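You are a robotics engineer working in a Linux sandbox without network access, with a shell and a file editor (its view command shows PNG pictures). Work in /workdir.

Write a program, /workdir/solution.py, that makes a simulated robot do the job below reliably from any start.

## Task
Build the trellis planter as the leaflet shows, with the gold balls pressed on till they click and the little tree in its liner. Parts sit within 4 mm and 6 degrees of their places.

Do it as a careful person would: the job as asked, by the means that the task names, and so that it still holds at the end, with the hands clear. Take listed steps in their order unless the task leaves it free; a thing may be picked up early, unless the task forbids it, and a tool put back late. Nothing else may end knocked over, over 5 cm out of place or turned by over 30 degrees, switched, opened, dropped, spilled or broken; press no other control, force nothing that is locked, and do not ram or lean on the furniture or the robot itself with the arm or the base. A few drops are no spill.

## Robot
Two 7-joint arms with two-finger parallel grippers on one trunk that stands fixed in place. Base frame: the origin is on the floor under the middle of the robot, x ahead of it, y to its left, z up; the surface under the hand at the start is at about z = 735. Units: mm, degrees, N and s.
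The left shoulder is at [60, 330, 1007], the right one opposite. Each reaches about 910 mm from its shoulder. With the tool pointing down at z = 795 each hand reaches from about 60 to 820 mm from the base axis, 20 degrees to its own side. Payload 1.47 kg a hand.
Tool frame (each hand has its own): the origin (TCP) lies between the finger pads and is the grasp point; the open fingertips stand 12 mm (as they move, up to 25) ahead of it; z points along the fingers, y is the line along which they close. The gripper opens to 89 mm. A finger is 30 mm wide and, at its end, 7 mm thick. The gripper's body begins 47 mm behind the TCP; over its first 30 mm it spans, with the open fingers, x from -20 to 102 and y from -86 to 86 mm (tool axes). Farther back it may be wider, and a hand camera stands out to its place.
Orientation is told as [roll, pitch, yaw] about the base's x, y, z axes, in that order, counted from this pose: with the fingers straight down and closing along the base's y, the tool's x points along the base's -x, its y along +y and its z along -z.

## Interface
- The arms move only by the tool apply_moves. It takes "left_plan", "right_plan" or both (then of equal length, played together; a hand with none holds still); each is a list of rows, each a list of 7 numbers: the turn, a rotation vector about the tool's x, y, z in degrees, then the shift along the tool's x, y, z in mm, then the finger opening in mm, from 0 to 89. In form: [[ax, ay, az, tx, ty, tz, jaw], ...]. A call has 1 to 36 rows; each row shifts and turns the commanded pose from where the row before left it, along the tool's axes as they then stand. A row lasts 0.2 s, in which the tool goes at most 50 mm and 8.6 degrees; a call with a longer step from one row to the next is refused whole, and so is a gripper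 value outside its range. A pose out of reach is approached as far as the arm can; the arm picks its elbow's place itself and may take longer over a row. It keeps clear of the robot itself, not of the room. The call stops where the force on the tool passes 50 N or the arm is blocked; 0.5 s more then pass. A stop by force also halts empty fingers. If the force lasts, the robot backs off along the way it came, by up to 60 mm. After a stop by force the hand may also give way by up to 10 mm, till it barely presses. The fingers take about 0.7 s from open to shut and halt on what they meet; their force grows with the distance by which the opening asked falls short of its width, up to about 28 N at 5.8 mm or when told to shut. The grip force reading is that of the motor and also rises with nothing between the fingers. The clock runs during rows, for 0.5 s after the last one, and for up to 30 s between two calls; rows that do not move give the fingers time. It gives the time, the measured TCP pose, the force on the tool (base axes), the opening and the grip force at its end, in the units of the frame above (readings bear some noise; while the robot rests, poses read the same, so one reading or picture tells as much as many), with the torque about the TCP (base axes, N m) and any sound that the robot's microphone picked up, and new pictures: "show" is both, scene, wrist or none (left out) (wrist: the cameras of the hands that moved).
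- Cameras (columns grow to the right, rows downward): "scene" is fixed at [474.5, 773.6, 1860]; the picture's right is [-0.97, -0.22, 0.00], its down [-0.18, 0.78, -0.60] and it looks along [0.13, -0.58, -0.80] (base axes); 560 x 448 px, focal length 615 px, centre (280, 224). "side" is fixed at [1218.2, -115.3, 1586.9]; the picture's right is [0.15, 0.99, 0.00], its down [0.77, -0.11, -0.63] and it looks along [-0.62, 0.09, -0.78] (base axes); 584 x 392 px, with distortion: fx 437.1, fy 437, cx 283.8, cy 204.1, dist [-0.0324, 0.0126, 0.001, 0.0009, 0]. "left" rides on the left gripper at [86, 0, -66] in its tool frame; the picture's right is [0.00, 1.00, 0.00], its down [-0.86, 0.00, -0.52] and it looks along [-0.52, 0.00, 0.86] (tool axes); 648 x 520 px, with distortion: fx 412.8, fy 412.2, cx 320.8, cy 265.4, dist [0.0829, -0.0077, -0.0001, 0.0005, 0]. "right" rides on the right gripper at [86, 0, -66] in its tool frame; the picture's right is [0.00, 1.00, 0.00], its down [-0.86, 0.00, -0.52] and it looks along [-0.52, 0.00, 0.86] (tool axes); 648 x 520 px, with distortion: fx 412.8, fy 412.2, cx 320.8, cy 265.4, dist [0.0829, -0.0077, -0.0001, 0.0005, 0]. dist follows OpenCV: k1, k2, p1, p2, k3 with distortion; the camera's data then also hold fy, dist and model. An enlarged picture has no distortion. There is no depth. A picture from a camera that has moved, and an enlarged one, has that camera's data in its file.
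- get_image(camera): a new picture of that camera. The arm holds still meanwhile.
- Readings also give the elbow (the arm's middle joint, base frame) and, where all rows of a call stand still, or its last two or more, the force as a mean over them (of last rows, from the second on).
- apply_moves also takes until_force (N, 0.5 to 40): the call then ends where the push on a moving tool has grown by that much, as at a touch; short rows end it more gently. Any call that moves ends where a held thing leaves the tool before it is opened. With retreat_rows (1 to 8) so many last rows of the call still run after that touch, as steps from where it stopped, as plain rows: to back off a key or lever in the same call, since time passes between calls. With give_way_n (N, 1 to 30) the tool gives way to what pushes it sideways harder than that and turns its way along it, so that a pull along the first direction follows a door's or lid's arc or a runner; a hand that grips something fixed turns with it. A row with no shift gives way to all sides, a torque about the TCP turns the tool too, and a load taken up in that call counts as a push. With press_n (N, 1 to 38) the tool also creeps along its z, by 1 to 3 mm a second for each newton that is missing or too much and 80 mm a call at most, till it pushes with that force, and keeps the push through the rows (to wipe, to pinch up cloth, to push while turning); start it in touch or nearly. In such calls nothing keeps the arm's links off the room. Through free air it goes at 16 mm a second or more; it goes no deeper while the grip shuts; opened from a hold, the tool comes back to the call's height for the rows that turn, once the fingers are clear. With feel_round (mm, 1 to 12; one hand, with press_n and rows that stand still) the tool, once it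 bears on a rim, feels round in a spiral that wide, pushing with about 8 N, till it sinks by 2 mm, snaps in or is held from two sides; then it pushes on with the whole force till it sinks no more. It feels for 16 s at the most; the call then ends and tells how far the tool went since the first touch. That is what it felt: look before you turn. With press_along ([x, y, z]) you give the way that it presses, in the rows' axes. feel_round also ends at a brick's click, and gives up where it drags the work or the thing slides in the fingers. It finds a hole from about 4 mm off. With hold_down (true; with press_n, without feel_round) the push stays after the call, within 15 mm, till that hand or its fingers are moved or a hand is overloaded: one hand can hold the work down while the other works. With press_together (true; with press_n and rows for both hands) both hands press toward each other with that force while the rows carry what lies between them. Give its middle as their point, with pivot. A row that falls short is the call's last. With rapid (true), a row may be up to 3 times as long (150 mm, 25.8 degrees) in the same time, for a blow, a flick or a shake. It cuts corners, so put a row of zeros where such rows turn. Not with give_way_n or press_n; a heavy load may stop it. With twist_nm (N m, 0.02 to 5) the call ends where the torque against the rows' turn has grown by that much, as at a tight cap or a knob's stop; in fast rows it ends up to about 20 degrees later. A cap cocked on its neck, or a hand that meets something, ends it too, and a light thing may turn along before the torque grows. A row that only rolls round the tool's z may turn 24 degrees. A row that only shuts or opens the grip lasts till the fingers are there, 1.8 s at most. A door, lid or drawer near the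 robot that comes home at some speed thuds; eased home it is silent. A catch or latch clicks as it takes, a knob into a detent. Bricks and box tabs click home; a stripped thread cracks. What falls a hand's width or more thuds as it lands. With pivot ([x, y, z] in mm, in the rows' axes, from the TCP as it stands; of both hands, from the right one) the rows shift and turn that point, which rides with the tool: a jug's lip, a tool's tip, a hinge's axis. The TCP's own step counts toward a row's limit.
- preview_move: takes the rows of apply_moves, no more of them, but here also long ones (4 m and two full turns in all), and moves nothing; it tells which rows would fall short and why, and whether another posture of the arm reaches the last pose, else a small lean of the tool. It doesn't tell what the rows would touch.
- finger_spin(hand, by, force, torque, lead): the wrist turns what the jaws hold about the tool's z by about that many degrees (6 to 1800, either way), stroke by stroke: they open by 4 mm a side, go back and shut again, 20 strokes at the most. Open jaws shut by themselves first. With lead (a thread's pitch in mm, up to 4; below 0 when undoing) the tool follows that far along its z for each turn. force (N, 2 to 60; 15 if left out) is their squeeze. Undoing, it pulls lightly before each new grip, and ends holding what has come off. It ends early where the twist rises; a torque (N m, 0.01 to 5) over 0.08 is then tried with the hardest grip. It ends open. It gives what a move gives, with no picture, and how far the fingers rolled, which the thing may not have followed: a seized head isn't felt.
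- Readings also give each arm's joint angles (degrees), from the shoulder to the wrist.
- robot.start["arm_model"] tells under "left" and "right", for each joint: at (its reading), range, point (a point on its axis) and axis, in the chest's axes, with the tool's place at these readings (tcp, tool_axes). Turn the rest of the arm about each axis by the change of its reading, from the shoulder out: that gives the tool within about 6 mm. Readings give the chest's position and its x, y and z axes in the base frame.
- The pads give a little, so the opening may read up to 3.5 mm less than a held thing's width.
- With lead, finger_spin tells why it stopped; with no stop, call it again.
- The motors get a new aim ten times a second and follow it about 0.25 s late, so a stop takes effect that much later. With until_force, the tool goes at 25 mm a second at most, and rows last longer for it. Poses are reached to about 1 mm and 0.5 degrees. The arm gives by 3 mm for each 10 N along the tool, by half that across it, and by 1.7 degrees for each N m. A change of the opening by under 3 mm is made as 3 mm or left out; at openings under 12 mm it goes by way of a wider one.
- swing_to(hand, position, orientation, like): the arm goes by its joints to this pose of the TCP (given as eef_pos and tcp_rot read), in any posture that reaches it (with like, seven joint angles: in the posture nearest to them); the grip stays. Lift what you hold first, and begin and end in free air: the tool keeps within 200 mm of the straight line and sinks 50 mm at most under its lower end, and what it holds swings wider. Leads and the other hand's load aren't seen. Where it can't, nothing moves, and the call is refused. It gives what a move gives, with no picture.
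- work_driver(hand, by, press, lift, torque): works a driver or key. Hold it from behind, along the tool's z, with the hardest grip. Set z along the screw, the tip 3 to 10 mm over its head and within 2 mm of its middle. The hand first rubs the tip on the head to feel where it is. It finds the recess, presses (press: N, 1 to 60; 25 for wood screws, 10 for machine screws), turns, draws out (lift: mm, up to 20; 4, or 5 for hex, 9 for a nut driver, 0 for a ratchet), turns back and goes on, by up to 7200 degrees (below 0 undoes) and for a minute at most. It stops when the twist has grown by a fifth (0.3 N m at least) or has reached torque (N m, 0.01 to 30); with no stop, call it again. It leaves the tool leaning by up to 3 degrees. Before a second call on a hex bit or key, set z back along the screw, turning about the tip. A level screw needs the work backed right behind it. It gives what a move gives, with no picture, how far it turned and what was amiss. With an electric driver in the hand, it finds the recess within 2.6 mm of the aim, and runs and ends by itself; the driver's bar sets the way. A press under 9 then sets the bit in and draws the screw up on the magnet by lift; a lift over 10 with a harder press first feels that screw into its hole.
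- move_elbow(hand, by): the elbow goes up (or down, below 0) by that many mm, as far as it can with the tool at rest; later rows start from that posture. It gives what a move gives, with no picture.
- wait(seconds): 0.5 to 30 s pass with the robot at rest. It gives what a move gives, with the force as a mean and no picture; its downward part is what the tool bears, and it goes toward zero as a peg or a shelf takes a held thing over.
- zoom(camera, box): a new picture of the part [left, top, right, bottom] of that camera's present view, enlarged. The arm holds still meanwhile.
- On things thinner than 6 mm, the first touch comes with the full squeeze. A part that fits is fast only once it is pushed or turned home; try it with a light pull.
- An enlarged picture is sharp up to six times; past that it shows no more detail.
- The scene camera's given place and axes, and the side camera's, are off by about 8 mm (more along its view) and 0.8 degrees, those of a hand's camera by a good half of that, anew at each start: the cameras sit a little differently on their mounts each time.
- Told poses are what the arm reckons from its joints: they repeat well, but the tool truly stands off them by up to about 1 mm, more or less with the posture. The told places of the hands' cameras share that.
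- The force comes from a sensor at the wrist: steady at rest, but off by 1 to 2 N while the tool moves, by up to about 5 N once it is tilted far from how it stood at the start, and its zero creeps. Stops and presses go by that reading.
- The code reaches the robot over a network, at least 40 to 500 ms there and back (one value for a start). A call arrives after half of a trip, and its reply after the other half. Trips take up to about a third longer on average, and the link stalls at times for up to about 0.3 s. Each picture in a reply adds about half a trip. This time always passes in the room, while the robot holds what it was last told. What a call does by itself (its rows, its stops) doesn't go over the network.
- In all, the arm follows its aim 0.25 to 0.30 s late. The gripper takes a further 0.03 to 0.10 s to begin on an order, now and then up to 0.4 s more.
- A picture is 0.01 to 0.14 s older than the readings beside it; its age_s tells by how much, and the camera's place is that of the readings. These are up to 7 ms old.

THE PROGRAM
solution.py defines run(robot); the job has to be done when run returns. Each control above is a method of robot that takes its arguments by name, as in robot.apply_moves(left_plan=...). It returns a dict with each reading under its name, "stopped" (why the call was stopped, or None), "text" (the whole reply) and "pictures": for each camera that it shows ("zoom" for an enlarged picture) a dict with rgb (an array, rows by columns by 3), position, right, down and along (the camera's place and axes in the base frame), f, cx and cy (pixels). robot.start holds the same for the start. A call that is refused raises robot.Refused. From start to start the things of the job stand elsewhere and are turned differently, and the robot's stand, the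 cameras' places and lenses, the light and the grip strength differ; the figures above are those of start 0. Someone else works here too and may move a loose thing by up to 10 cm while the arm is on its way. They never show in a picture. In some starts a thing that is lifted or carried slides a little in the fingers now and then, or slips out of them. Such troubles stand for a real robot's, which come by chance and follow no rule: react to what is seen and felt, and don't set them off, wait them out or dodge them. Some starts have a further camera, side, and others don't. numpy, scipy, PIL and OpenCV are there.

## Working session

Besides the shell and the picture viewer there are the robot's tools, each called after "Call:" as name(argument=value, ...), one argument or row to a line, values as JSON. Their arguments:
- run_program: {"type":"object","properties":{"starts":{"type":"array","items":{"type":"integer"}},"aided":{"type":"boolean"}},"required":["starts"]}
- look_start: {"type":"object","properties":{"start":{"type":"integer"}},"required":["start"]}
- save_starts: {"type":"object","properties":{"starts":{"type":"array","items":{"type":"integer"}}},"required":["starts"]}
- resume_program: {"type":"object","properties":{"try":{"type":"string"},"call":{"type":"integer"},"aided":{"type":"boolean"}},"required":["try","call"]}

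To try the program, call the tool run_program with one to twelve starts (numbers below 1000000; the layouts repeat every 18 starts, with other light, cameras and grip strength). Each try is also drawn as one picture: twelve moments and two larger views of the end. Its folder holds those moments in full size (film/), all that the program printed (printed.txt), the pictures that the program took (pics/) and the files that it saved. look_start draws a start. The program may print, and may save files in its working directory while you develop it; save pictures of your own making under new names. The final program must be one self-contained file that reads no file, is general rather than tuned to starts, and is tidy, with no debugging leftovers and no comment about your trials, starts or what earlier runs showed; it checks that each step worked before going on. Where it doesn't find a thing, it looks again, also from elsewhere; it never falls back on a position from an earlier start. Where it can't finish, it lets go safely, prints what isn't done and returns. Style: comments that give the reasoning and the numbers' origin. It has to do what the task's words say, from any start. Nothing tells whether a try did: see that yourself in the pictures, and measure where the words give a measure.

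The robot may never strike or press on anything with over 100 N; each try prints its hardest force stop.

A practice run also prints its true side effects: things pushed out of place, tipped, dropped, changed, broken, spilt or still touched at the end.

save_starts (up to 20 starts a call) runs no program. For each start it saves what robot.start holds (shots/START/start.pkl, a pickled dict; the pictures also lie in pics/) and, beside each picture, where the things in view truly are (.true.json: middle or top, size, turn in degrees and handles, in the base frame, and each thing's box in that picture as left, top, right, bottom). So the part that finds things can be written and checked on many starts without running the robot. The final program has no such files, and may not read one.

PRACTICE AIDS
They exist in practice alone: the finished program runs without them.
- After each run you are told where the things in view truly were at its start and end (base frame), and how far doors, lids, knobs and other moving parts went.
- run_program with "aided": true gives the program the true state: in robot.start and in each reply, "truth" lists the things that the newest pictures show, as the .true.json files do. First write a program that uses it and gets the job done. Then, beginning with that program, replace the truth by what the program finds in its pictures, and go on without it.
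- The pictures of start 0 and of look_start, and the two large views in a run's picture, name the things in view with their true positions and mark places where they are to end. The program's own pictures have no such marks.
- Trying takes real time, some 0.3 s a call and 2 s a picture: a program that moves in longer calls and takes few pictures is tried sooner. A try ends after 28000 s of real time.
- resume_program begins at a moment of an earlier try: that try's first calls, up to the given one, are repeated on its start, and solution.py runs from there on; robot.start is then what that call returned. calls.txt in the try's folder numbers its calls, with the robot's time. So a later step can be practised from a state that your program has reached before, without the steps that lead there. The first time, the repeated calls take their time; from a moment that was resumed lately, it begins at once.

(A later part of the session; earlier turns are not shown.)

View /workdir/runs/028_start85/film.png

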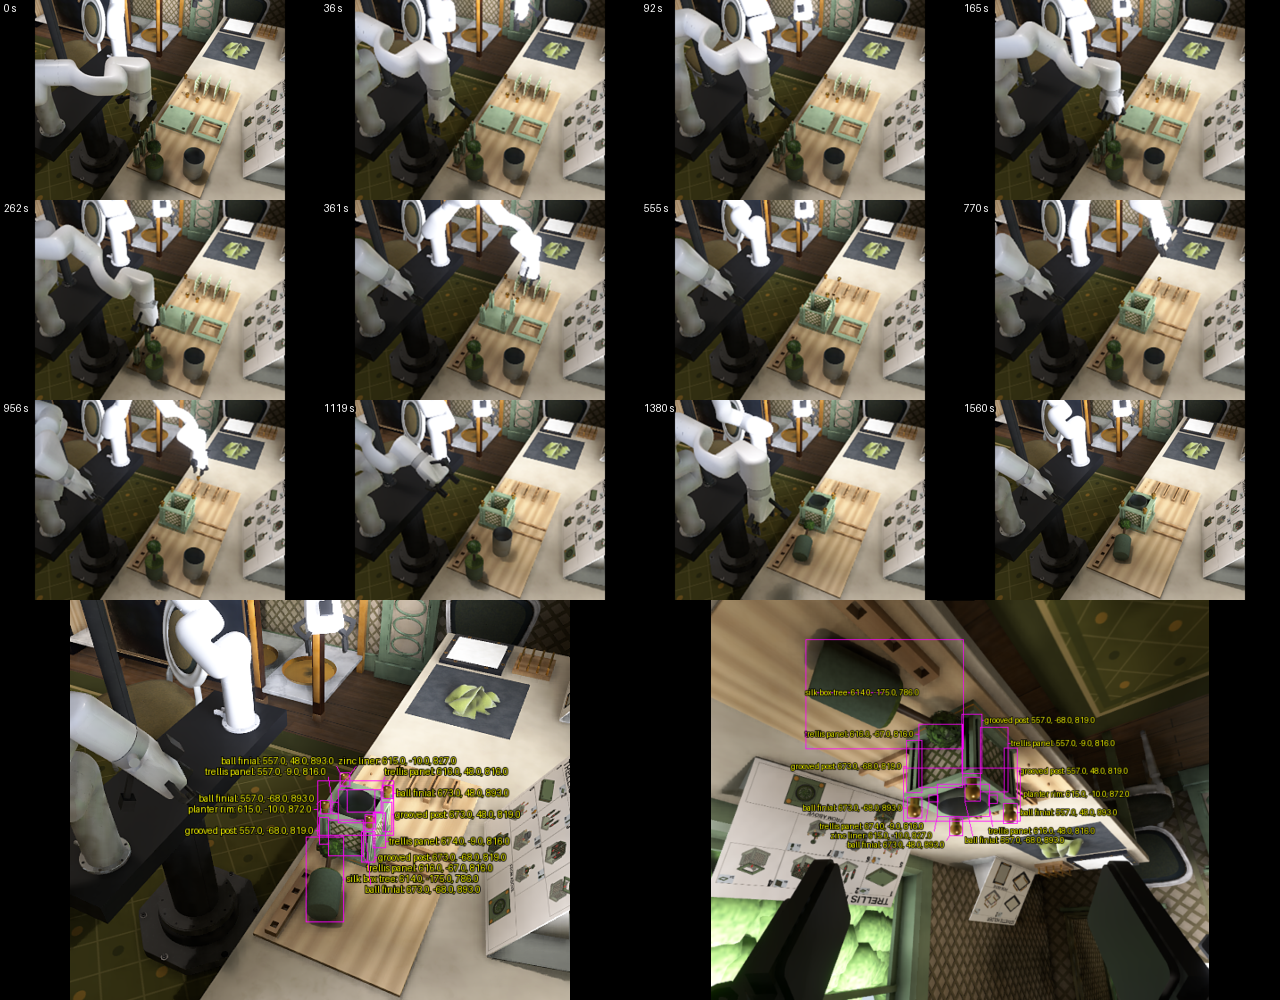

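View /workdir/runs/028_start90/film.png

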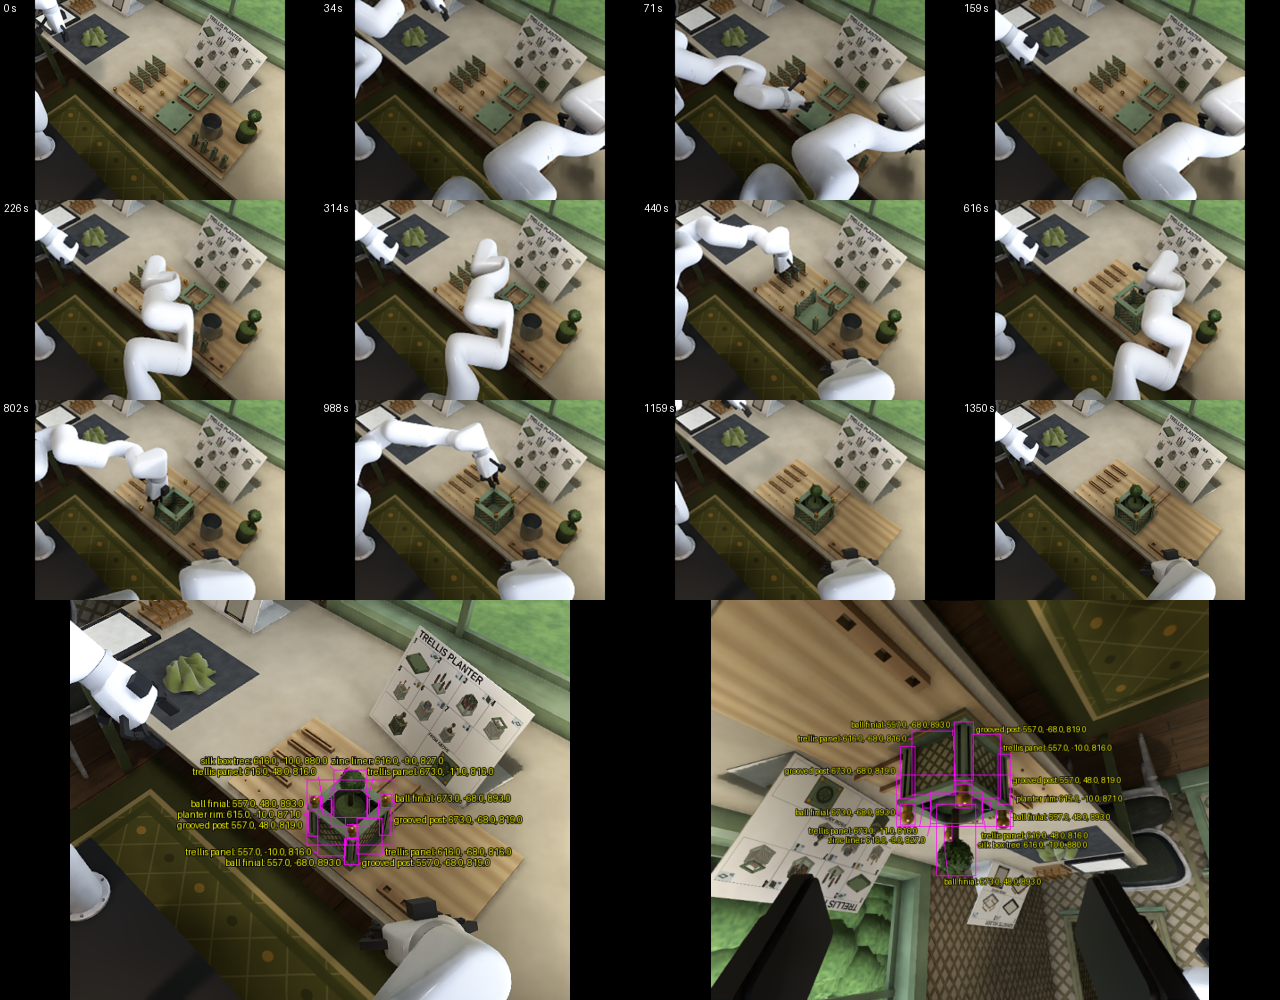

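```bash
cd /workdir; md5sum solution.py; awk '$2>1190 && $2<1400' runs/028_start85/calls.txt | cut -c1-120 | awk '{printf "%s %s %s; ", $1,$2,$4}'; echo; ls runs/028_start85/pics | grep png | tail -110 | tr '\n' ' '; ls dev; cat dev/t33.py | head -40
```

```text
0c401a2f03597741047a13e8c2b18135  solution.py
627 1192.7 apply_moves; 628 1194.7 apply_moves; 629 1195.8 apply_moves; 630 1198.4 apply_moves; 631 1199.5 wait; 632 1199.7 get_image; 633 1201.0 wait; 634 1201.2 zoom; 635 1205.9 apply_moves; 636 1207.1 wait; 637 1207.3 get_image; 638 1208.6 wait; 639 1208.8 get_image; 640 1210.2 apply_moves; 641 1213.3 apply_moves; 642 1215.2 apply_moves; 643 1217.3 apply_moves; 644 1219.6 apply_moves; 645 1220.6 apply_moves; 646 1221.7 apply_moves; 647 1223.6 apply_moves; 648 1231.6 apply_moves; 649 1233.1 apply_moves; 650 1238.5 swing_to; 651 1241.0 apply_moves; 652 1242.2 wait; 653 1242.4 get_image; 654 1245.0 apply_moves; 655 1246.2 wait; 656 1246.3 get_image; 657 1248.8 apply_moves; 658 1249.9 wait; 659 1250.1 get_image; 660 1252.9 apply_moves; 661 1254.1 wait; 662 1254.3 get_image; 663 1256.9 apply_moves; 664 1258.1 wait; 665 1258.3 get_image; 666 1260.9 apply_moves; 667 1262.1 wait; 668 1262.3 get_image; 669 1267.1 apply_moves; 670 1270.0 swing_to; 671 1272.6 apply_moves; 672 1273.8 wait; 673 1273.9 get_image; 674 1276.5 apply_moves; 675 1277.7 wait; 676 1277.9 get_image; 677 1280.5 apply_moves; 678 1281.7 wait; 679 1281.9 get_image; 680 1284.5 apply_moves; 681 1285.7 wait; 682 1285.8 get_image; 683 1288.5 apply_moves; 684 1289.7 wait; 685 1289.8 get_image; 686 1292.5 apply_moves; 687 1293.6 wait; 688 1293.8 get_image; 689 1298.6 apply_moves; 690 1308.5 swing_to; 691 1316.3 apply_moves; 692 1317.6 apply_moves; 693 1318.8 wait; 694 1319.0 get_image; 695 1320.3 wait; 696 1320.4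 get_image; 697 1321.9 apply_moves; 698 1325.0 apply_moves; 699 1326.3 apply_moves; 700 1328.6 apply_moves; 701 1329.8 apply_moves; 702 1331.0 apply_moves; 703 1332.9 apply_moves; 704 1340.8 apply_moves; 705 1342.5 apply_moves; 706 1344.1 apply_moves; 707 1347.2 swing_to; 708 1349.8 apply_moves; 709 1350.9 wait; 710 1351.1 get_image; 711 1353.5 apply_moves; 712 1354.7 wait; 713 1354.9 get_image; 714 1357.3 apply_moves; 715 1358.5 wait; 716 1358.7 get_image; 717 1360.9 apply_moves; 718 1362.1 wait; 719 1362.3 get_image; 720 1364.9 apply_moves; 721 1366.1 wait; 722 1366.2 get_image; 723 1368.9 apply_moves; 724 1370.1 wait; 725 1370.2 get_image; 726 1375.1 apply_moves; 727 1379.8 swing_to; 728 1382.4 apply_moves; 729 1383.6 wait; 730 1383.8 get_image; 731 1386.2 apply_moves; 732 1387.4 wait; 733 1387.5 get_image; 734 1390.0 apply_moves; 735 1391.1 wait; 736 1391.3 get_image; 737 1393.5 apply_moves; 738 1394.7 wait; 739 1394.9 get_image; 740 1397.5 apply_moves; 741 1398.7 wait; 742 1398.9 get_image; 
416_zoom.png 424_left.png 426_zoom.png 434_left.png 442_left.png 445_left.png 448_left.png 452_left.png 455_left.png 458_left.png 463_right.png 466_right.png 469_right.png 472_right.png 475_right.png 478_right.png 484_left.png 486_right.png 495_left.png 497_zoom.png 505_left.png 507_zoom.png 515_left.png 517_right.png 525_left.png 527_zoom.png 530_left.png 532_zoom.png 535_left.png 537_zoom.png 543_left.png 545_zoom.png 548_left.png 550_right.png 558_left.png 560_zoom.png 568_left.png 570_zoom.png 582_right.png 584_left.png 591_right.png 593_zoom.png 599_right.png 601_zoom.png 604_right.png 606_left.png 621_left.png 624_left.png 627_left.png 630_left.png 633_left.png 636_left.png 641_right.png 645_right.png 648_right.png 651_right.png 654_right.png 657_right.png 662_right.png 664_left.png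 671_right.png 673_zoom.png 677_right.png 679_zoom.png 688_right.png 690_zoom.png 693_right.png 695_left.png 710_left.png 713_left.png 716_left.png 719_left.png 722_left.png 725_left.png 730_right.png 733_right.png 736_right.png 739_right.png 742_right.png 745_right.png 752_left.png 754_right.png 768_left.png 771_left.png 774_left.png 777_left.png 780_left.png 783_left.png 789_right.png 792_right.png 795_right.png 798_right.png 801_right.png 804_right.png 809_left.png 811_right.png 826_left.png 829_left.png 832_left.png 835_left.png 838_left.png 841_left.png 846_right.png 849_right.png 852_right.png 855_right.png 858_right.png 861_right.png 868_left.png 870_right.png a.png
b.png
cal.py
cases1.pkl
creep.py
dbg.py
drops.py
e90.py
e91.py
e92.py
e93.py
e94.py
e95.py
ed.py
exp1.py
exp2.py
fake.py
final.py
hooks.py
lib0.py
lib1.py
mk.sh
mk49.py
mk49b.py
mk49c.py
mont.py
off.py
scenes0.png
scenes1.png
sect.sh
show.py
solution_v014.py
solution_v026.py
solution_v028.py
strip.py
summ.py
t.py
t10.py
t11.py
t12.py
t13.py
t14.py
t15.py
t16.py
t17.py
t18.py
t19.py
t2.py
t20.py
t21.py
t22.py
t23.py
t24.py
t25.py
t26.py
t27.py
t27b.py
t28.py
t29.py
t3.py
t30.py
t31.py
t32.py
t33.py
t34.py
t35.py
t36.py
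t4.py
t5.py
t6.py
t7.py
t8.py
t9.py
v0.py
from t32 import *
import re
def joints(d,hand):
    o=[]
    for l in open(f'/workdir/runs/{d}/log.txt'):
        m=re.match(r'\d+ (?:ap|sw) '+hand[0]+r' .*?\[(.*?)\].* q \[(.*?)\]',l)
        if m: o.append((np.array(m[1].split(),float),np.array(m[2].split(),float)))
        if len(o)>30: break
    return o
def axes(hand,q):
    M=FR.start['arm_model'][hand]; T=np.eye(4); out=[]
    for i in range(7):
        p=carry(T,np.array(M['point'][i],float)); ax=T[:3,:3]@M['axis'][i]; out.append((p+FR.start['chest position'],ax))
        T=turned(T,ax*(q[i]-M['at'][i]),p)
    return out
def solve2(seen,guess,AX,wl=1e3,wj=1e3):
    d0=seen[0][0].distortion; c0=seen[0][0].centre.copy(); f0=seen[0][0].focal.copy()
    def misfit(x):
        camera,base=CAMERA @ pose(x[:3], x[3:6]), guess @ pose(x[6:9], (0,0, x[9])); e=[]
        for (v,p,_),ax in zip(seen,AX):
            T=v.tool
            for (pt,a),dq in list(zip(ax,x[15:22]))[::-1]: T=turned(T,a*dq,pt)
            v=copy.copy(v); v.centre=c0+x[10:12]*3; v.focal=f0*(1+x[12:14]/100); v.distortion=np.array(d0)+[x[14]/100,0,0,0,0]
            e.append((v.project(carry(base, marks), T @ camera) - p).ravel())
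        return np.concatenate(e+[x[:3]/8,x[3:6],x[10:15]*wl,x[15:22]*wj])
    return optimize.least_squares(misfit,np.zeros(22))
if __name__=='__main__':
  for d in sys.argv[1:]:
    for h in('left','right'):
        a,vs=views_of(d,h); g=pose((615,y0(int(d.split('start')[1])),767)); seen=seen_of(vs,g); J=joints(d,h)
        Q=[min(J,key=lambda j:length(j[0]-v.tool[:3,3]))[1] for v,_,_ in seen]; AX=[axes(h,q) for q in Q]
        if '81' in d:
            for q,(v,_,m) in zip(Q,seen): print('   ',v.name,q.astype(int),'q %.2f'%m.quality,m.change)
        for tag,kw in(('plain',{}),('lens',dict(wl=.3)),('joint',dict(wj=2))):
            r=solve2(seen,g,AX,**kw); print(d,h[0],tag,'rms %.2f'%r.fun[:16*len(seen)].std(),r.x[:3],r.x[3:6]*10,'base',r.x[6:9],r.x[10:15] if tag=='lens' else r.x[15:]*10 if tag=='joint' else '')
```

```bash
cd /workdir && cat src/30_parts.py
```

```text
# --------------------------------------------------------------------------
# The kit. Sizes were measured in close-ups from the calibrated hand cameras.
# A part's frame has its origin in the middle of its foot and z along its axis;
# the base's lies in the middle of its top.
# --------------------------------------------------------------------------

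CORNER = 58.0                       # sockets, pins and rim holes, from the middle
CORNERS = [(CORNER * a, CORNER * b) for a in (1, -1) for b in (1, -1)]
BASE_HALF, BASE_THICK, SOCKET_HALF = 74.0, 22.0, 7.3
POST_HALF, TENON, POST_TOP, PIN_TOP = 10.5, 16.0, 116.0, 136.0
PANEL_HALF, PANEL_FACE, PANEL_TOP = 51.0, 2.3, 98.0
RIM_HALF, RIM_INNER, RIM_THICK = 72.0, 49.0, 9.0
BALL_RADIUS, BALL_MIDDLE, NECK_RADIUS = 12.0, 21.0, 7.7
LINER_RADIUS, LINER_FOOT, LINER_FLOOR, LINER_TOP = 44.3, 41.8, 4.5, 120.0
POT_RADIUS, POT_TOP, TRUNK_RADIUS, CROWN_RADIUS, CROWN_MIDDLE = 38.8, 95.5, 6.0, 28.0, 190.0
BOARD_HALF, BOARD_THICK, RACK_TOP = (175.0, 360.0), 10.0, 16.0      # the board that the kit is laid out on
WALL_TOP = POST_TOP - TENON         # where the rim lies, above the base


def box(middle, half):
    return "box", np.array(middle, float), np.array(half, float)


def drum(radius, low, high):
    return "drum", np.array([0, 0, (low + high) / 2]), np.array([radius, (high - low) / 2])


def globe(radius, height):
    return "globe", np.array([0, 0, height], float), np.array([radius], float)


RIM_BAR, BAR_HALF = (RIM_HALF + RIM_INNER) / 2, (RIM_HALF - RIM_INNER) / 2
SOLIDS = {
    "base": [box((0, 0, -BASE_THICK / 2), (BASE_HALF, BASE_HALF, BASE_THICK / 2))],
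    "post": [box((0, 0, TENON + WALL_TOP / 2), (POST_HALF, POST_HALF, WALL_TOP / 2)),
             drum(3.5, 0, PIN_TOP)],
    "panel": [box((0, 0, PANEL_TOP / 2), (PANEL_HALF, PANEL_FACE, PANEL_TOP / 2))],
    "rim": [box((x * RIM_BAR, y * RIM_BAR, RIM_THICK / 2),
                (BAR_HALF if x else RIM_HALF, BAR_HALF if y else RIM_HALF, RIM_THICK / 2))
            for x, y in ((1, 0), (-1, 0), (0, 1), (0, -1))],
    "ball": [globe(BALL_RADIUS, BALL_MIDDLE), drum(NECK_RADIUS, 0, 12)],
    "liner": [drum(LINER_RADIUS, 0, LINER_TOP)],
    "tree": [drum(POT_RADIUS, 0, POT_TOP + 6), drum(TRUNK_RADIUS, 0, CROWN_MIDDLE),
             globe(CROWN_RADIUS, CROWN_MIDDLE)],
    "board": [box((0, 0, -BOARD_THICK / 2), (*BOARD_HALF, BOARD_THICK / 2))],
    "pegs": [box((-140, y, 4), (4, 4, 4)) for y in (162, 217, 272, 327)],   # in the board's frame
    "post rack": [box((0, 0, RACK_TOP / 2), (17, 27, RACK_TOP / 2))],
    "panel rack": [box((0, 0, RACK_TOP / 2), (60, 9.5, RACK_TOP / 2))],
    "rim rack": [box((0, y, -7), (76, 5, 7)) for y in (-36, 36)],
}
EXTENT = {kind: max(length(middle) + length(half) for _, middle, half in solids)
          for kind, solids in SOLIDS.items()}

# Where each kind goes, in the base's frame, in the leaflet's order.
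SEATS = {
    "post": [pose((x, y, -TENON)) for x, y in CORNERS],
    "panel": [spin(a) @ pose((0, CORNER, 0)) for a in (0, 90, 180, 270)],
    "rim": [pose((0, 0, WALL_TOP))],
    "ball": [pose((x, y, WALL_TOP + RIM_THICK)) for x, y in CORNERS],
    "liner": [pose()],
    "tree": [pose((0, 0, LINER_FLOOR))],
}
# Turns about its axis that leave a part the same (round ones: the steps that are tried).
SAME_AFTER = {"post": 90, "panel": 180, "rim": 90, "ball": 30, "liner": 45, "tree": 30}
# Height above its seat at which a part first meets the planter.
ENTRY = {"post": TENON, "panel": WALL_TOP, "rim": PIN_TOP - POST_TOP,
         "ball": PIN_TOP - POST_TOP - RIM_THICK, "liner": WALL_TOP + RIM_THICK,
         "tree": LINER_TOP - LINER_FLOOR}


def lying(tilt, middle, height):
    return pose((0, 0, height), (tilt, 0, 0)) @ pose((0, 0, -middle))


LYING = {"post": lying(90, TENON + WALL_TOP / 2, POST_HALF), "ball": lying(79, BALL_MIDDLE, BALL_RADIUS),
         "liner": lying(89, 60, LINER_RADIUS - 1), "tree": lying(89, 80, POT_RADIUS)}


def middle_of(kind, T):
    """The middle of a part's main body."""
    return carry(T, SOLIDS[kind][0][1] * UP)


def tumbled(kind, T, by):
    """T with the part turned over its own y axis, about its middle."""
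    return T @ turned(np.eye(4), (0, by, 0), middle_of(kind, np.eye(4)))


class Thing:
    def __init__(self, kind, T):
        self.kind, self.pose = kind, T
        self.seat = None        # its pose in the base's frame, once it is built in
        self.clicked = False    # for a ball: whether it has been pressed home

    @property
    def position(self):
        return self.pose[:3, 3]

    @property
    def tilt(self):
        return angle(self.pose[:3, 2], UP)

    @property
    def fallen(self):
        return self.tilt > 30

    def distance(self, points):
        """From each point to the thing's surface, negative inside."""
        local = carry(inverse(self.pose), points)
        nearest = np.inf
        for shape, middle, half in SOLIDS[self.kind]:
            q = local - middle
            if shape == "drum":
                q = np.stack([np.hypot(q[..., 0], q[..., 1]), q[..., 2]], -1)
            elif shape == "globe":
                q = np.linalg.norm(q, axis=-1, keepdims=True)
            q = np.abs(q) - half
            nearest = np.minimum(nearest, np.linalg.norm(np.maximum(q, 0), axis=-1)
                                 + np.minimum(q.max(-1), 0))
        return nearest


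def beads(a, b, radius, count):
    """A string of spheres (x, y, z, radius) from a to b."""
    return np.c_[np.linspace(a, b, count), np.full(count, float(radius))]


def posed(poses, spheres):
    """The spheres carried to each of the poses."""
    return np.array([np.c_[carry(T, spheres[:, :3]), spheres[:, 3]] for T in poses])


def part_spheres(kind):
    """Spheres that cover a carried part."""
    if kind == "post":
        return beads((0, 0, 10), (0, 0, 122), 14, 8)
    if kind == "panel":
        return np.vstack([beads((-47, 0, z), (47, 0, z), 6, 10) for z in np.linspace(4, 94, 5)])
    if kind == "rim":
        return np.vstack([beads(*carry(spin(a), [(-66, y, 4.5), (66, y, 4.5)]), 7, 12)
                          for a in (0, 90, 180, 270) for y in (55, 66)])
    if kind == "ball":
        return np.array([[0, 0, BALL_MIDDLE, BALL_RADIUS], [0, 0, 7, 9]])
    radius, top = (LINER_RADIUS, LINER_TOP) if kind == "liner" else (POT_RADIUS, POT_TOP)
    wall = [beads(*carry(spin(a), [(radius - 9, 0, 9), (radius - 9, 0, top - 9)]), 11, 4)
            for a in range(0, 360, 30)]
    crown = [[0, 0, CROWN_MIDDLE, CROWN_RADIUS]] if kind == "tree" else []
    return np.vstack(wall + [[0, 0, 26, 28]] + crown)


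@functools.cache
def hand_spheres(opening):
    """Spheres that cover the fingers, and those that cover the rest of the hand.

    The sizes are the told ones, filled in from pictures that one hand took of the other.
    """
    tip, y = fingertip(opening), opening / 2
    finger = np.vstack(
        [beads((-12, y + 3.5, tip - z), (12, y + 3.5, tip - z), 3.6, 6) for z in (3.3, 9, 18, 30)]
        + [beads((-5, y + 8, tip - z), (5, y + 8, tip - z), 7, 2) for z in (17, 28)])
    link = beads((0, y + 12, tip - 43), (0, 0.73 * y + 42, tip - 68 - 0.27 * y), 13, 4)
    rest = np.vstack([link, beads((0, 14, -72), (0, 30, -72), 29, 2), [[0, 20, -115, 38]]])
    middle = np.vstack([[[88, 0, -82, 21], [58, 0, -105, 14], [-38, 0, -98, 28]],   # camera, block
                        beads((0, 0, -155), (0, 0, -250), 44, 3)])
    mirror = np.array([1, -1, 1, 1])
    return np.vstack([finger, finger * mirror]), np.vstack([rest, rest * mirror, middle])


# --------------------------------------------------------------------------
# Ways to hold the parts. They are as deep as the surroundings allow, to outlast a slide.
# The tool may tilt about its closing line: the pads still lie flat on the part, and the
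# arm reaches some 4 mm farther for each degree.
# --------------------------------------------------------------------------

# The jaws' opening while holding, before taking and after letting go.
JAWS = {"post": (21, 33, 30), "panel": (4.6, 25, 14), "rim": (23, 33, 32),
        "ball": (24, 38, 33), "ball and neck": (32, 44, 42), "liner": (6, 20, 12),
        "trunk": (12, 36, 30), "crown": (52, WIDE_OPEN, WIDE_OPEN)}
ALL_ROUND, QUARTERS, HALVES = range(0, 360, 15), range(0, 360, 90), (0, 180)


class Grip:
    """The tool's pose in the part's frame. point lies between the pads, depth mm behind the tips."""

    def __init__(self, jaws, point, yaw, tilt, depth, aside=0.0, frame=np.eye(4)):
        self.width, self.opening, self.release = JAWS[jaws]
        self.pose = frame @ tool_pose(point, yaw, tilt) @ pose((aside, 0, depth - fingertip(self.width)))
        self.point, self.depth = carry(frame, point), depth
        self.nudge = np.eye(4)      # how the part is moved, in its own frame, as it is taken
        self.cost = (36 - depth + abs(aside)) / 2.5
        self.firm = True

    def as_makeshift(self):
        """Mark this as a last resort, good only to get a part out into the open as it lies."""
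        self.firm = False
        self.cost += 10 + max(6 - self.depth, 0)
        return self

    def nudged(self, nudge, opening):
        other = copy.copy(self)
        other.nudge, other.opening = nudge, opening
        other.cost += 1 + length(carry(nudge, self.point) - self.point) / 10
        return other


def tilts(most, least=0, step=10):
    return [t for t in np.arange(-most, most + 1, step) if abs(t) >= least]


def depth_for(below, slant, aside=0.0):
    """The grip depth at which a slanted fingertip's lower corner is this far below the grip point."""
    slant = np.radians(slant)
    return (below - 15 * abs(np.sin(slant)) + aside * np.sin(slant)) / np.cos(slant)


def post_grips(post):
    if not post.fallen:
        return [Grip("post", (0, 0, POST_TOP - 24), yaw, tilt, 17)
                for yaw in QUARTERS for tilt in tilts(40)]
    # A fallen part is held slantwise, so that the hand is above it both now and once it stands.
    grips = [Grip("post", (0, 0, POST_TOP - down), yaw, tilt, depth)
             for down in (24, 50, 76) for yaw in QUARTERS for tilt in tilts(120, 20)
             for depth in (17, depth_for(POST_HALF - 3, 90 - abs(tilt))) if depth > -3]
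    hand, itself = hand_spheres(JAWS["post"][0])[1], Thing("post", np.eye(4))
    return [grip for grip in grips
            if (itself.distance(carry(grip.pose, hand[:, :3])) > hand[:, 3] + 3).all()]


def panel_grips(panel):
    if panel.fallen:
        return [pinch for grip in panel_edge_grips() for pinch in pinches(panel, grip)]
    grips = [Grip("panel", (0, 0, PANEL_TOP - 28), yaw, tilt, 17)
             for yaw in HALVES for tilt in tilts(40, step=4)]
    if panel.tilt < 8:
        # In its slot (6.2 wide, 16 deep) a panel rocks by 5.5 degrees: 30 mm more reach.
        for grip, rock in itertools.product(list(grips), (-5.5, 5.5)):
            nudge = inverse(panel.pose) @ levelled(panel.pose) @ turned(np.eye(4), (rock, 0, 0), 8 * UP)
            grips.append(grip.nudged(nudge, max(25, 14 + 2 * abs(carry(nudge, PANEL_TOP * UP)[1]))))
    return grips


def panel_edge_grips():
    """Grips on all four edges and corners of a panel."""
    for way in range(0, 360, 45):
        frame = tumbled("panel", np.eye(4), way)
        frame[:3, 3] = (UP + frame[:3, 2].round()) * (PANEL_HALF, 0, PANEL_TOP / 2)
        for along, yaw, depth in itertools.product(
                [0] if way % 90 else (0, -15, 15, -30, 30), HALVES, (36, 22, 15, 11, 7)):
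            yield Grip("panel", (along, 0, 0), yaw, 0, depth, frame=frame)


def pinches(panel, grip):
    """The grip, and steeper versions of it for a panel that lies nearly flat.

    The hand is too thick to come in level. It puts one fingertip under a raised edge instead
    and shuts; as it rises, the panel swings into line with the pads.
    """
    yield grip
    upward = np.sign((panel.pose @ grip.pose)[2, 1])
    edge = fingertip(grip.width) - grip.depth
    for steeper in (10, 20, 30, 37, 44) if grip.depth < 25 else ():
        opening = 13 + grip.depth * np.tan(np.radians(steeper))
        tool = (grip.pose @ pose((0, 0, edge), (upward * steeper, 0, 0))
                @ pose((0, upward * (opening / 2 - 5.5), -edge)))   # 3 mm under the edge
        yield grip.nudged(tool @ inverse(grip.pose), opening)


def rim_grips(rim):
    """Across a bar, near its middle. The shallow grip is for a rim that lies flat on the board."""
    grips = []
    for bar, along, yaw, (below, most) in itertools.product(QUARTERS, (0, -12, 12), HALVES, ((15, 40), (4, 20))):
        for tilt in tilts(most, step=2.5):
            grip = Grip("rim", (along, RIM_BAR, RIM_THICK / 2), yaw, tilt, depth_for(below, tilt), frame=spin(bar))
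            grip.cost += abs(along) / 12
            # Beside the strips that the rim lies on there is no room for a finger till it is slid over.
            grips += [grip] + [grip.nudged(pose(carry(spin(bar), (0, by, 0))), grip.opening)
                               for by in (7, 10, 22) if rim.tilt < 5 and below > 5]
    return grips


def ball_grips(ball):
    if not ball.fallen:     # the shallow grip is for a ball that stands beside the board
        return [Grip("ball", (0, 0, BALL_MIDDLE), yaw, tilt,
                     depth_for(below, tilt, 2 * np.sign(tilt)), 2 * np.sign(tilt))
                for yaw in ALL_ROUND for below, most in ((18.5, 40), (9, 10)) for tilt in tilts(most)]
    above = inverse(ball.pose) @ pose(middle_of("ball", ball.pose), (0, 0, heading(ball.pose[:3, 2])))
    grips = []
    for yaw, tilt, aside in itertools.product(ALL_ROUND, tilts(45, step=5), range(-9, 10, 3)):
        # It is best held across its axis. In a tight spot one pad has to take it by its foot,
        # 9 mm farther out, or the pads' very edges have to do.
        lengthwise = abs(wrapped(yaw, 180)) > 30
        point = carry(spin(yaw), (0, 4.5 * lengthwise * np.sign(wrapped(yaw)), 0))
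        depth = depth_for(BALL_RADIUS - 1.2, tilt, aside)       # the fingertips only just clear the table
        if depth > 0:
            grip = Grip("ball and neck" if lengthwise else "ball", point, yaw, tilt, depth, aside, above)
            narrow = grip.nudged(np.eye(4), grip.width + 5)
            firm = not lengthwise and depth > 4 and abs(aside) < 7 and tilt % 10 == 0
            grips += [grip if firm else grip.as_makeshift(), narrow.as_makeshift()]
    return grips


def liner_grips(liner):
    """It is as wide as the open jaws, so it is held by its wall, which bows by 3 mm across a pad."""
    if liner.fallen:        # one corner of the pads reaches into its mouth
        return [Grip("liner", (0, LINER_RADIUS - 2, LINER_TOP - 17), yaw, tilt, 0, 15 * np.sign(tilt), spin(at))
                for at in ALL_ROUND for yaw in HALVES for tilt in tilts(50, 40, 5)]
    # The shallow grip stays above the planter's rim.
    return [Grip("liner", (0, LINER_RADIUS - 3, LINER_TOP - depth), yaw, tilt, depth, frame=spin(at))
            for at in ALL_ROUND for yaw in HALVES
            for depth, most in ((9, 30), (4, 0)) for tilt in tilts(most)]


def tree_grips(tree):
    if tree.fallen:         # by the trunk, close to the pot's weight
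        return [Grip("trunk", (0, 0, POT_TOP + 31), yaw, tilt, 12)
                for yaw in ALL_ROUND for tilt in tilts(80, 60)]
    # It hangs straight from its crown, and the hand stays clear of the planter.
    return [Grip("crown", (0, 0, CROWN_MIDDLE), yaw, tilt, 22) for yaw in ALL_ROUND for tilt in tilts(40)]


GRIPS = {"post": post_grips, "panel": panel_grips, "rim": rim_grips,
         "ball": ball_grips, "liner": liner_grips, "tree": tree_grips}
```

```bash
cd /workdir && cat src/50_vision.py
```

```text
# --------------------------------------------------------------------------
# Seeing: a part's known edges are laid over the pictures and moved till they fit
# --------------------------------------------------------------------------

def line(a, b, spacing=3.0):
    """Samples (point, direction) along a straight edge, off its very ends."""
    a, b = np.array(a, float), np.array(b, float)
    count = max(int(length(b - a) / spacing), 2)
    return np.c_[np.linspace(a, b, count + 2)[1:-1], np.tile(unit(b - a), (count, 1))]


def ring(middle, radius, count, normal=UP):
    u = unit(np.cross(normal, (0.6, 0.8, 0.01)))
    v = np.cross(normal, u)
    a = np.linspace(0, 2 * np.pi, count, endpoint=False)[:, None]
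    return np.c_[middle + radius * (np.cos(a) * u + np.sin(a) * v), np.cos(a) * v - np.sin(a) * u]


def flanks(eye, low, high, spacing):
    """The two outlines of a cone between the circles low and high, each (radius, z)."""
    radius_at_eye = low[0] + (high[0] - low[0]) * (eye[2] - low[1]) / (high[1] - low[1])
    if abs(radius_at_eye) >= length(eye[:2]):
        return np.zeros((0, 6))
    aside = np.degrees(np.arccos(radius_at_eye / length(eye[:2])))
    ends = [(radius, 0, z) for radius, z in (low, high)]
    return np.vstack([line(*carry(spin(heading(eye) + a), ends), spacing) for a in (aside, -aside)])


def horizon(eye, radius, height, count):
    """The outline of a sphere on the part's axis."""
    toward = eye - height * UP
    share = radius / length(toward)
    return ring(height * UP + toward * share ** 2, radius * np.sqrt(1 - share ** 2), count,
                unit(toward))


def repeated(edges, angles=(0, 90, 180, 270)):
    edges = np.vstack(edges)
    return np.vstack([np.c_[carry(spin(a), edges[:, :3]), carry(spin(a), edges[:, 3:])]
                      for a in angles])


def side(half, z, spacing):
    """One side of a level square round the axis."""
    return line((half, -half, z), (half, half, z), spacing)


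GROOVE_HALF, CORE_HALF, TENON_HALF, PIN_RADIUS, FRAME = 3.0, 6.0, 6.7, 3.5, 9.0
CREASES = {
    "board": repeated([line((*BOARD_HALF, 0), (s * BOARD_HALF[0], -s * BOARD_HALF[1], 0), 12)
                       for s in (-1, 1)], (0, 180)),
    "base": repeated([side(BASE_HALF, 0, 5),
                      repeated([side(SOCKET_HALF, 0, 3)]) + [CORNER, CORNER, 0, 0, 0, 0]]),
    "post": repeated(
        [line((POST_HALF, y, TENON), (POST_HALF, y, POST_TOP - 4), 6)
         for y in (-GROOVE_HALF, GROOVE_HALF, POST_HALF)]
        + [line((POST_HALF, s * 4.5, z), (POST_HALF, s * POST_HALF, z), 1.5)
           for s in (-1, 1) for z in (TENON, POST_TOP)]
        + [line((CORE_HALF, -4, POST_TOP), (CORE_HALF, 4, POST_TOP), 2), side(TENON_HALF, 1.4, 2),
           line((TENON_HALF, TENON_HALF, 1), (TENON_HALF, TENON_HALF, TENON), 3)]),
    "panel": repeated(
        [line((-half, PANEL_FACE, z), (half, PANEL_FACE, z), 5) for half, z in (
            (PANEL_HALF, 0), (PANEL_HALF, PANEL_TOP),
            (PANEL_HALF - FRAME, FRAME - 1), (PANEL_HALF - FRAME, PANEL_TOP - FRAME + 1))]
        + [line((s * x, PANEL_FACE, z), (s * x, PANEL_FACE, PANEL_TOP - z), 5)
           for s in (-1, 1) for x, z in ((PANEL_HALF, 0), (PANEL_HALF - FRAME, FRAME))]
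        # Seen edge on, only these short edges tell how far along its own plane it is.
        + [line((x, -1.7, z), (x, 1.7, z), 0.5) for x, z in (
            (PANEL_HALF, 0), (PANEL_HALF, PANEL_TOP))], (0, 180)),
    "rim": repeated([side(half, z, 4) for half in (RIM_HALF, RIM_INNER) for z in (0, RIM_THICK)]
                    + [ring((CORNER, CORNER, RIM_THICK), 4.3, 16)]),
    "ball": ring((0, 0, 0), NECK_RADIUS, 30),
    "liner": np.vstack([ring((0, 0, LINER_TOP - 0.5), LINER_RADIUS - lip, 60) for lip in (0, 1.6)]
                       + [ring((0, 0, 0), LINER_FOOT, 48)]),
    "tree": np.vstack([ring((0, 0, POT_TOP), POT_RADIUS, 60), ring((0, 0, 2), POT_RADIUS - 2, 48)]),
}
# The sides of the diamonds in a panel's lattice, which lie on every other cell of a grid.
LATTICE = np.vstack([line((7.7 * a, 0, 0), (0, 0, 7.7 * b), 5) + [11.75 * i, 0, PANEL_TOP / 2 + 11.75 * j, 0, 0, 0]
                     for i in range(-3, 4) for j in range(-3, 4) if (i + j) % 2
                     for a in (-1, 1) for b in (-1, 1)])
# What hides edges: finer than SOLIDS where that covers grooves or a taper.
OPAQUE = {
    **SOLIDS,
    "panel": [box((0, 0, PANEL_TOP / 2), (PANEL_HALF, 1, PANEL_TOP / 2))]
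    + [box((s * x, 0, PANEL_TOP / 2 + s * z), (PANEL_HALF - x, PANEL_FACE, PANEL_TOP / 2 - z))
       for s in (-1, 1) for x, z in ((PANEL_HALF - 4, 0), (0, PANEL_TOP / 2 - 4))],
    "post": [box((0, 0, POST_TOP / 2), (CORE_HALF, CORE_HALF, POST_TOP / 2)),
             drum(PIN_RADIUS, POST_TOP, PIN_TOP - 2)]
    + [box((6.75 * a, 6.75 * b, TENON + WALL_TOP / 2), (3.75, 3.75, WALL_TOP / 2))
       for a in (-1, 1) for b in (-1, 1)],
    "liner": [drum(radius, low, LINER_TOP - 0.5)
              for radius, low in ((LINER_FOOT, 0), (LINER_RADIUS, LINER_TOP - 2.5))],
    "ball": [globe(BALL_RADIUS - 0.1, BALL_MIDDLE + 0.7), drum(NECK_RADIUS, 0, 12)],
    "tree": [drum(POT_RADIUS - 2, 2, POT_TOP + 3), drum(POT_RADIUS, POT_TOP - 2, POT_TOP),
             *SOLIDS["tree"][1:]],
}


def edges_of(kind, eye):
    """Edge samples in the part's frame: its creases, and its round outlines as seen from eye."""
    found = [CREASES[kind]]
    if kind == "post":
        found += [flanks(eye, (PIN_RADIUS, POST_TOP), (PIN_RADIUS, PIN_TOP - 4), 2),
                  flanks(eye, (PIN_RADIUS, PIN_TOP - 4), (1.5, PIN_TOP), 1.5)]
    elif kind == "panel" and abs(unit(eye)[1]) > 0.35:
        found += [LATTICE + [0, np.sign(eye[1]), 0, 0, 0, 0]]
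    elif kind == "ball":    # it is faceted, and runs into its neck as a cone
        outline = horizon(eye, BALL_RADIUS - 0.1, BALL_MIDDLE + 0.7, 48)
        found += [flanks(eye, (NECK_RADIUS, 0), (NECK_RADIUS - 0.1, 11), 1.5),
                  outline[outline[:, 2] > 14]]
    elif kind == "liner":
        found += [flanks(eye, (LINER_FOOT, 0), (LINER_RADIUS, LINER_TOP), 5)]
    elif kind == "tree":
        found += [flanks(eye, (POT_RADIUS - 2, 2), (POT_RADIUS, POT_TOP), 5),
                  flanks(eye, (TRUNK_RADIUS, POT_TOP + 15), (TRUNK_RADIUS, POT_TOP + 66), 5),
                  horizon(eye, CROWN_RADIUS, CROWN_MIDDLE, 36)]
    return np.vstack(found)


def hidden(points, eye, solids, margin):
    """Which points the solids, grown by margin, hide from the eye."""
    rays = eye - points + 1e-9
    out = np.zeros(len(points), bool)
    for shape, middle, half in solids:
        start, half = points - middle, half + margin
        enter, leave = np.zeros(len(points)), np.ones(len(points))
        round_axes = {"box": 0, "drum": 2, "globe": 3}[shape]
        if round_axes:
            s, r = start[:, :round_axes], rays[:, :round_axes]
            a, b = (r * r).sum(1), (s * r).sum(1)
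            root = np.sqrt(np.maximum(b * b - a * ((s * s).sum(1) - half[0] ** 2), 0))
            enter, leave = np.maximum(enter, (-b - root) / a), np.minimum(leave, (-b + root) / a)
        for axis in range(round_axes - 3, 0):
            hits = (np.array([[-1], [1]]) * half[axis] - start[:, axis]) / rays[:, axis]
            enter, leave = np.maximum(enter, hits.min(0)), np.minimum(leave, hits.max(0))
        out |= enter < leave
    return out


BOX_CORNERS = np.array(list(itertools.product((-1, 1), repeat=3)))


def finger_solids(opening):
    tip, y = fingertip(opening), opening / 2
    return [box((0, s * (y + out), tip - back), half) for s in (-1, 1) for out, back, half in (
        (3.5, 19, (16, 3.5, 19)), (8, 25, (10, 7, 14)), (14, 55, (15, 12, 21)))]


def ramp(value, low, high):
    return np.clip((value - low) / (high - low), 0, 1).astype(np.float32)


def sample(image, pixels):
    """The image's values at pixels, an array of shape (rows, columns, 2); zero outside."""
    return cv2.remap(image, pixels.astype(np.float32), None, cv2.INTER_LINEAR)


def agreement(grain, pixels, normals):
    """1 where a strong edge runs square to the normal, -1 where it runs along it."""
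    grain, nx, ny = sample(grain, pixels), normals[..., 0], normals[..., 1]
    return grain[..., 0] * (nx * nx - ny * ny) + grain[..., 1] * 2 * nx * ny


class View:
    """A picture from a hand camera, with where that hand stood."""

    def __init__(self, picture, arm):
        self.arm, self.told = arm, shifted(arm.tool, -arm.bias)
        self.fingers = finger_solids(arm.width)
        self.screens = []       # what else is in the way, as (pose, solids)
        self.focal = np.array([picture["f"], picture.get("fy", picture["f"])])
        self.centre = np.array([picture["cx"], picture["cy"]]) - 0.5
        self.distortion = picture.get("dist", np.zeros(5))
        rgb = picture["rgb"].astype(np.float32)
        self.size = np.array(rgb.shape[1::-1])
        self.tone = 16 * np.sqrt(rgb + 8)       # evens out the contrast in light and shade

        # Which way edges run, as a doubled angle, so that light-dark equals dark-light.
        smooth = cv2.GaussianBlur(self.tone, (0, 0), 0.9)
        gx, gy = (cv2.Sobel(smooth, -1, *order, scale=1 / 8) for order in ((1, 0), (0, 1)))
        xx, yy, xy = (gx * gx).sum(2), (gy * gy).sum(2), (gx * gy).sum(2)
        self.grain = np.dstack([xx - yy, 2 * xy]) / (xx + yy + 16)[..., None]

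        self.logs = np.log(cv2.GaussianBlur(rgb, (0, 0), 1.2) + 4)

    def colour(self, name, known=()):
        """For each pixel: how surely it has that colour, and whether fingers and known things leave it clear.

        Channel ratios hold in any light. Each ramp lies between the part's and the board's or table's.
        """
        red, green, blue = (self.logs - self.arm.cast).transpose(2, 0, 1)
        if name == "gold":
            share = ramp(red - blue, 0.8, 1.1) * ramp(red - green, 0.05, 0.15)
        elif name == "zinc":
            share = ramp(red - blue, 0.3, 0.12) * ramp(green - blue, 0.22, 0.12) * ramp(green, 5.2, 4.8)
        else:
            share = ramp(green - red + 0.2 * (green - blue), 0.0, 0.08) * ramp(green - blue, 0.06, 0.14)
            share *= ramp(red - blue, 0.55, 0.4) if name == "sage" else 1
        clear = np.ones_like(share)
        for T, solids in [(self.tool, self.fingers)] + [(thing.pose, SOLIDS[thing.kind]) for thing in known]:
            for _, middle, half in solids:
                half = np.r_[[half[0]] * (3 - len(half)), half] + 2     # the box round any solid
                corners = self.project(carry(T, middle + half * BOX_CORNERS))
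                cv2.fillConvexPoly(clear, cv2.convexHull(corners.astype(np.int32)), 0)
        return np.dstack([share * clear, clear])

    @property
    def tool(self):
        return shifted(self.told, self.arm.bias)

    @property
    def pose(self):
        return self.tool @ self.arm.camera

    def project(self, points, camera=None):
        """Pixels of points in the base frame; far outside for what is out of the lens's field."""
        q = carry(inverse(self.pose if camera is None else camera), points)
        x, y = (np.clip(q[..., i] / np.maximum(q[..., 2], 1e-3), -2, 2) for i in (0, 1))
        k1, k2, p1, p2, k3 = self.distortion
        r = x * x + y * y
        bulge = 1 + r * (k1 + r * (k2 + r * k3))
        return self.centre + self.focal * np.stack(
            [x * bulge + 2 * p1 * x * y + p2 * (r + 2 * x * x),
             y * bulge + 2 * p2 * x * y + p1 * (r + 2 * y * y)], -1)

    def sees(self, points):
        """Which points are in the picture and not behind the robot."""
        pixels = self.project(points)
        seen = ((pixels > 4) & (pixels < self.size - 5)).all(1)
        for T, solids in [(self.tool, self.fingers)] + self.screens:
            back = inverse(T)
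            seen &= ~hidden(carry(back, points), carry(back, self.pose[:3, 3]), solids, 0.8)
        return seen

    def mind(self, arm):
        """Note that the other arm, as it stands now, is in the picture."""
        body = arm_spheres(arm, [arm.tool], arm.width)[1][0]
        self.screens = [(arm.tool, finger_solids(arm.width)),
                        (pose(), [("globe", sphere[:3], sphere[3:]) for sphere in body])]

    def visible_edges(self, kind, T, others):
        eye = self.pose[:3, 3]
        own_eye = carry(inverse(T), eye)
        edges = edges_of(kind, own_eye)
        edges = edges[~hidden(edges[:, :3], own_eye, OPAQUE[kind], -0.3)]
        points = carry(T, edges[:, :3])
        keep = self.sees(points)
        for other in others:
            back = inverse(other.pose)
            keep &= ~hidden(carry(back, points), carry(back, eye), OPAQUE[other.kind], -0.3)
        return edges[keep]

    def trace(self, edges, poses):
        """Pixels and unit normals of edge samples, for one pose or a stack of them."""
        turn = np.swapaxes(poses[..., :3, :3], -1, -2)
        points = edges[:, :3] @ turn + poses[..., None, :3, 3]
        pixels = self.project(points)
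        along = unit(self.project(points + 0.2 * edges[:, 3:] @ turn) - pixels)
        return pixels, along[..., ::-1] * [1, -1]

    def nearest_edges(self, pixels, normals, reach):
        """Along each normal, the offset of the best colour step nearby, and whether there is one."""
        steps = np.arange(-reach - 2, reach + 2.1, 0.5)
        across = pixels[:, None] + steps[:, None] * normals[:, None]
        along = (normals[:, ::-1] * [1, -1])[:, None]
        profile = sum(sample(self.tone, np.clip(across + k * along, 0, self.size - 1))
                      for k in (-1.2, 0, 1.2)) / 3
        slope = 2 * np.linalg.norm(
            ndimage.gaussian_filter1d(profile, 1.5, axis=1, order=1, mode="nearest"), axis=2)
        before, here, after = slope[:, :-2], slope[:, 1:-1], slope[:, 2:]
        merit = ((here >= before) & (here > after)) * np.sqrt(here) * np.exp(-(steps[1:-1] / reach) ** 2)
        best = np.arange(len(pixels)), merit.argmax(1)
        curve = np.minimum(before[best] - 2 * here[best] + after[best], -1e-6)
        offsets = steps[1:-1][best[1]] + 0.25 * (before[best] - after[best]) / curve
        found = (merit[best] > 0) & (here[best] > 2.5)      # noise alone stays under this
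        found &= agreement(self.grain, (pixels + offsets[:, None] * normals)[None], normals)[0] > 0.15
        return np.where(found, offsets, 0), found


class Match:
    """Finds a thing's pose in some views, starting from a guess.

    Changes of pose are six numbers: a shift along and a turn about the axes of frame.
    """

    def __init__(self, views, kind, guess, others=(), frame=None):
        self.views, self.kind, self.guess, self.others = views, kind, guess, others
        self.frame = pose(guess[:3, 3]) if frame is None else frame
        self.change = np.zeros(6)
        self.quality = 0.0      # the share of its visible edges that the pictures confirm
        self.count = 0          # how many edge samples are in view

    def posed(self, changes):
        changes = np.atleast_2d(changes)
        moves = np.tile(np.eye(4), (len(changes), 1, 1))
        moves[:, :3, :3] = Rotation.from_rotvec(changes[:, 3:], degrees=True).as_matrix()
        moves[:, :3, 3] = changes[:, :3]
        return self.frame @ moves @ (inverse(self.frame) @ self.guess)

    @property
    def pose(self):
        return self.posed(self.change)[0]

    def in_sight(self):
        pairs = [(view, view.visible_edges(self.kind, self.pose, self.others)) for view in self.views]
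        self.count = sum(len(edges) for _, edges in pairs)
        return [(view, edges) for view, edges in pairs if len(edges)]

    def scan(self, span, step):
        """Try a grid of changes, out to span in each of the six, and keep the best."""
        step = np.broadcast_to(step, 6)
        axes = [np.arange(-int(s / d), int(s / d) + 1) * d for s, d in zip(span, step)]
        changes = self.change + np.array(list(itertools.product(*axes)))
        poses, total = self.posed(changes), np.zeros(len(changes))
        for view, edges in self.in_sight():
            pixels, normals = view.trace(edges, poses)
            spacing = step[0] * view.focal[0] / length((view.pose - self.pose)[:3, 3])
            grain = cv2.GaussianBlur(view.grain, (0, 0), max(0.4 * spacing, 0.5))
            total += agreement(grain, pixels, normals).sum(1)
        if self.count:
            # Where the pictures leave a direction open, stay with the guess.
            far = (((changes - self.change) / np.maximum(span, 1)) ** 2).sum(1)
            self.change = changes[(total / self.count - 0.02 * far).argmax()]
        return self

    def refine(self, spread, reaches=(5, 3, 2, 2)):
        """Robust least squares on the edges' offsets; spread is how far off the guess may be."""
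        prior = 1 / np.maximum(spread, 1e-3) ** 2
        for reach in reaches:
            poses = self.posed(self.change + np.vstack([np.zeros(6), 0.01 * np.eye(6)]))
            slopes, offsets = [np.zeros((0, 6))], [np.zeros(0)]
            for view, edges in self.in_sight():
                pixels, normals = view.trace(edges, poses)
                offset, found = view.nearest_edges(pixels[0], normals[0], reach)
                slopes.append(((pixels[1:] - pixels[0]) * normals[0]).sum(2).T[found] / 0.01)
                offsets.append(offset[found])
            J, offsets, step = np.vstack(slopes), np.concatenate(offsets), np.zeros(6)
            for scale in np.maximum(0.6 * reach * 0.7 ** np.arange(7), 0.6):
                weights = 1 / (1 + ((offsets - J @ step) / scale) ** 2)
                step = np.linalg.solve(J.T @ (J * weights[:, None]) + np.diag(prior),
                                       J.T @ (weights * offsets) - prior * self.change)
            self.change = self.change + step
            self.quality = (np.abs(offsets - J @ step) < 1.2).sum() / max(self.count, 20)
        return self
```

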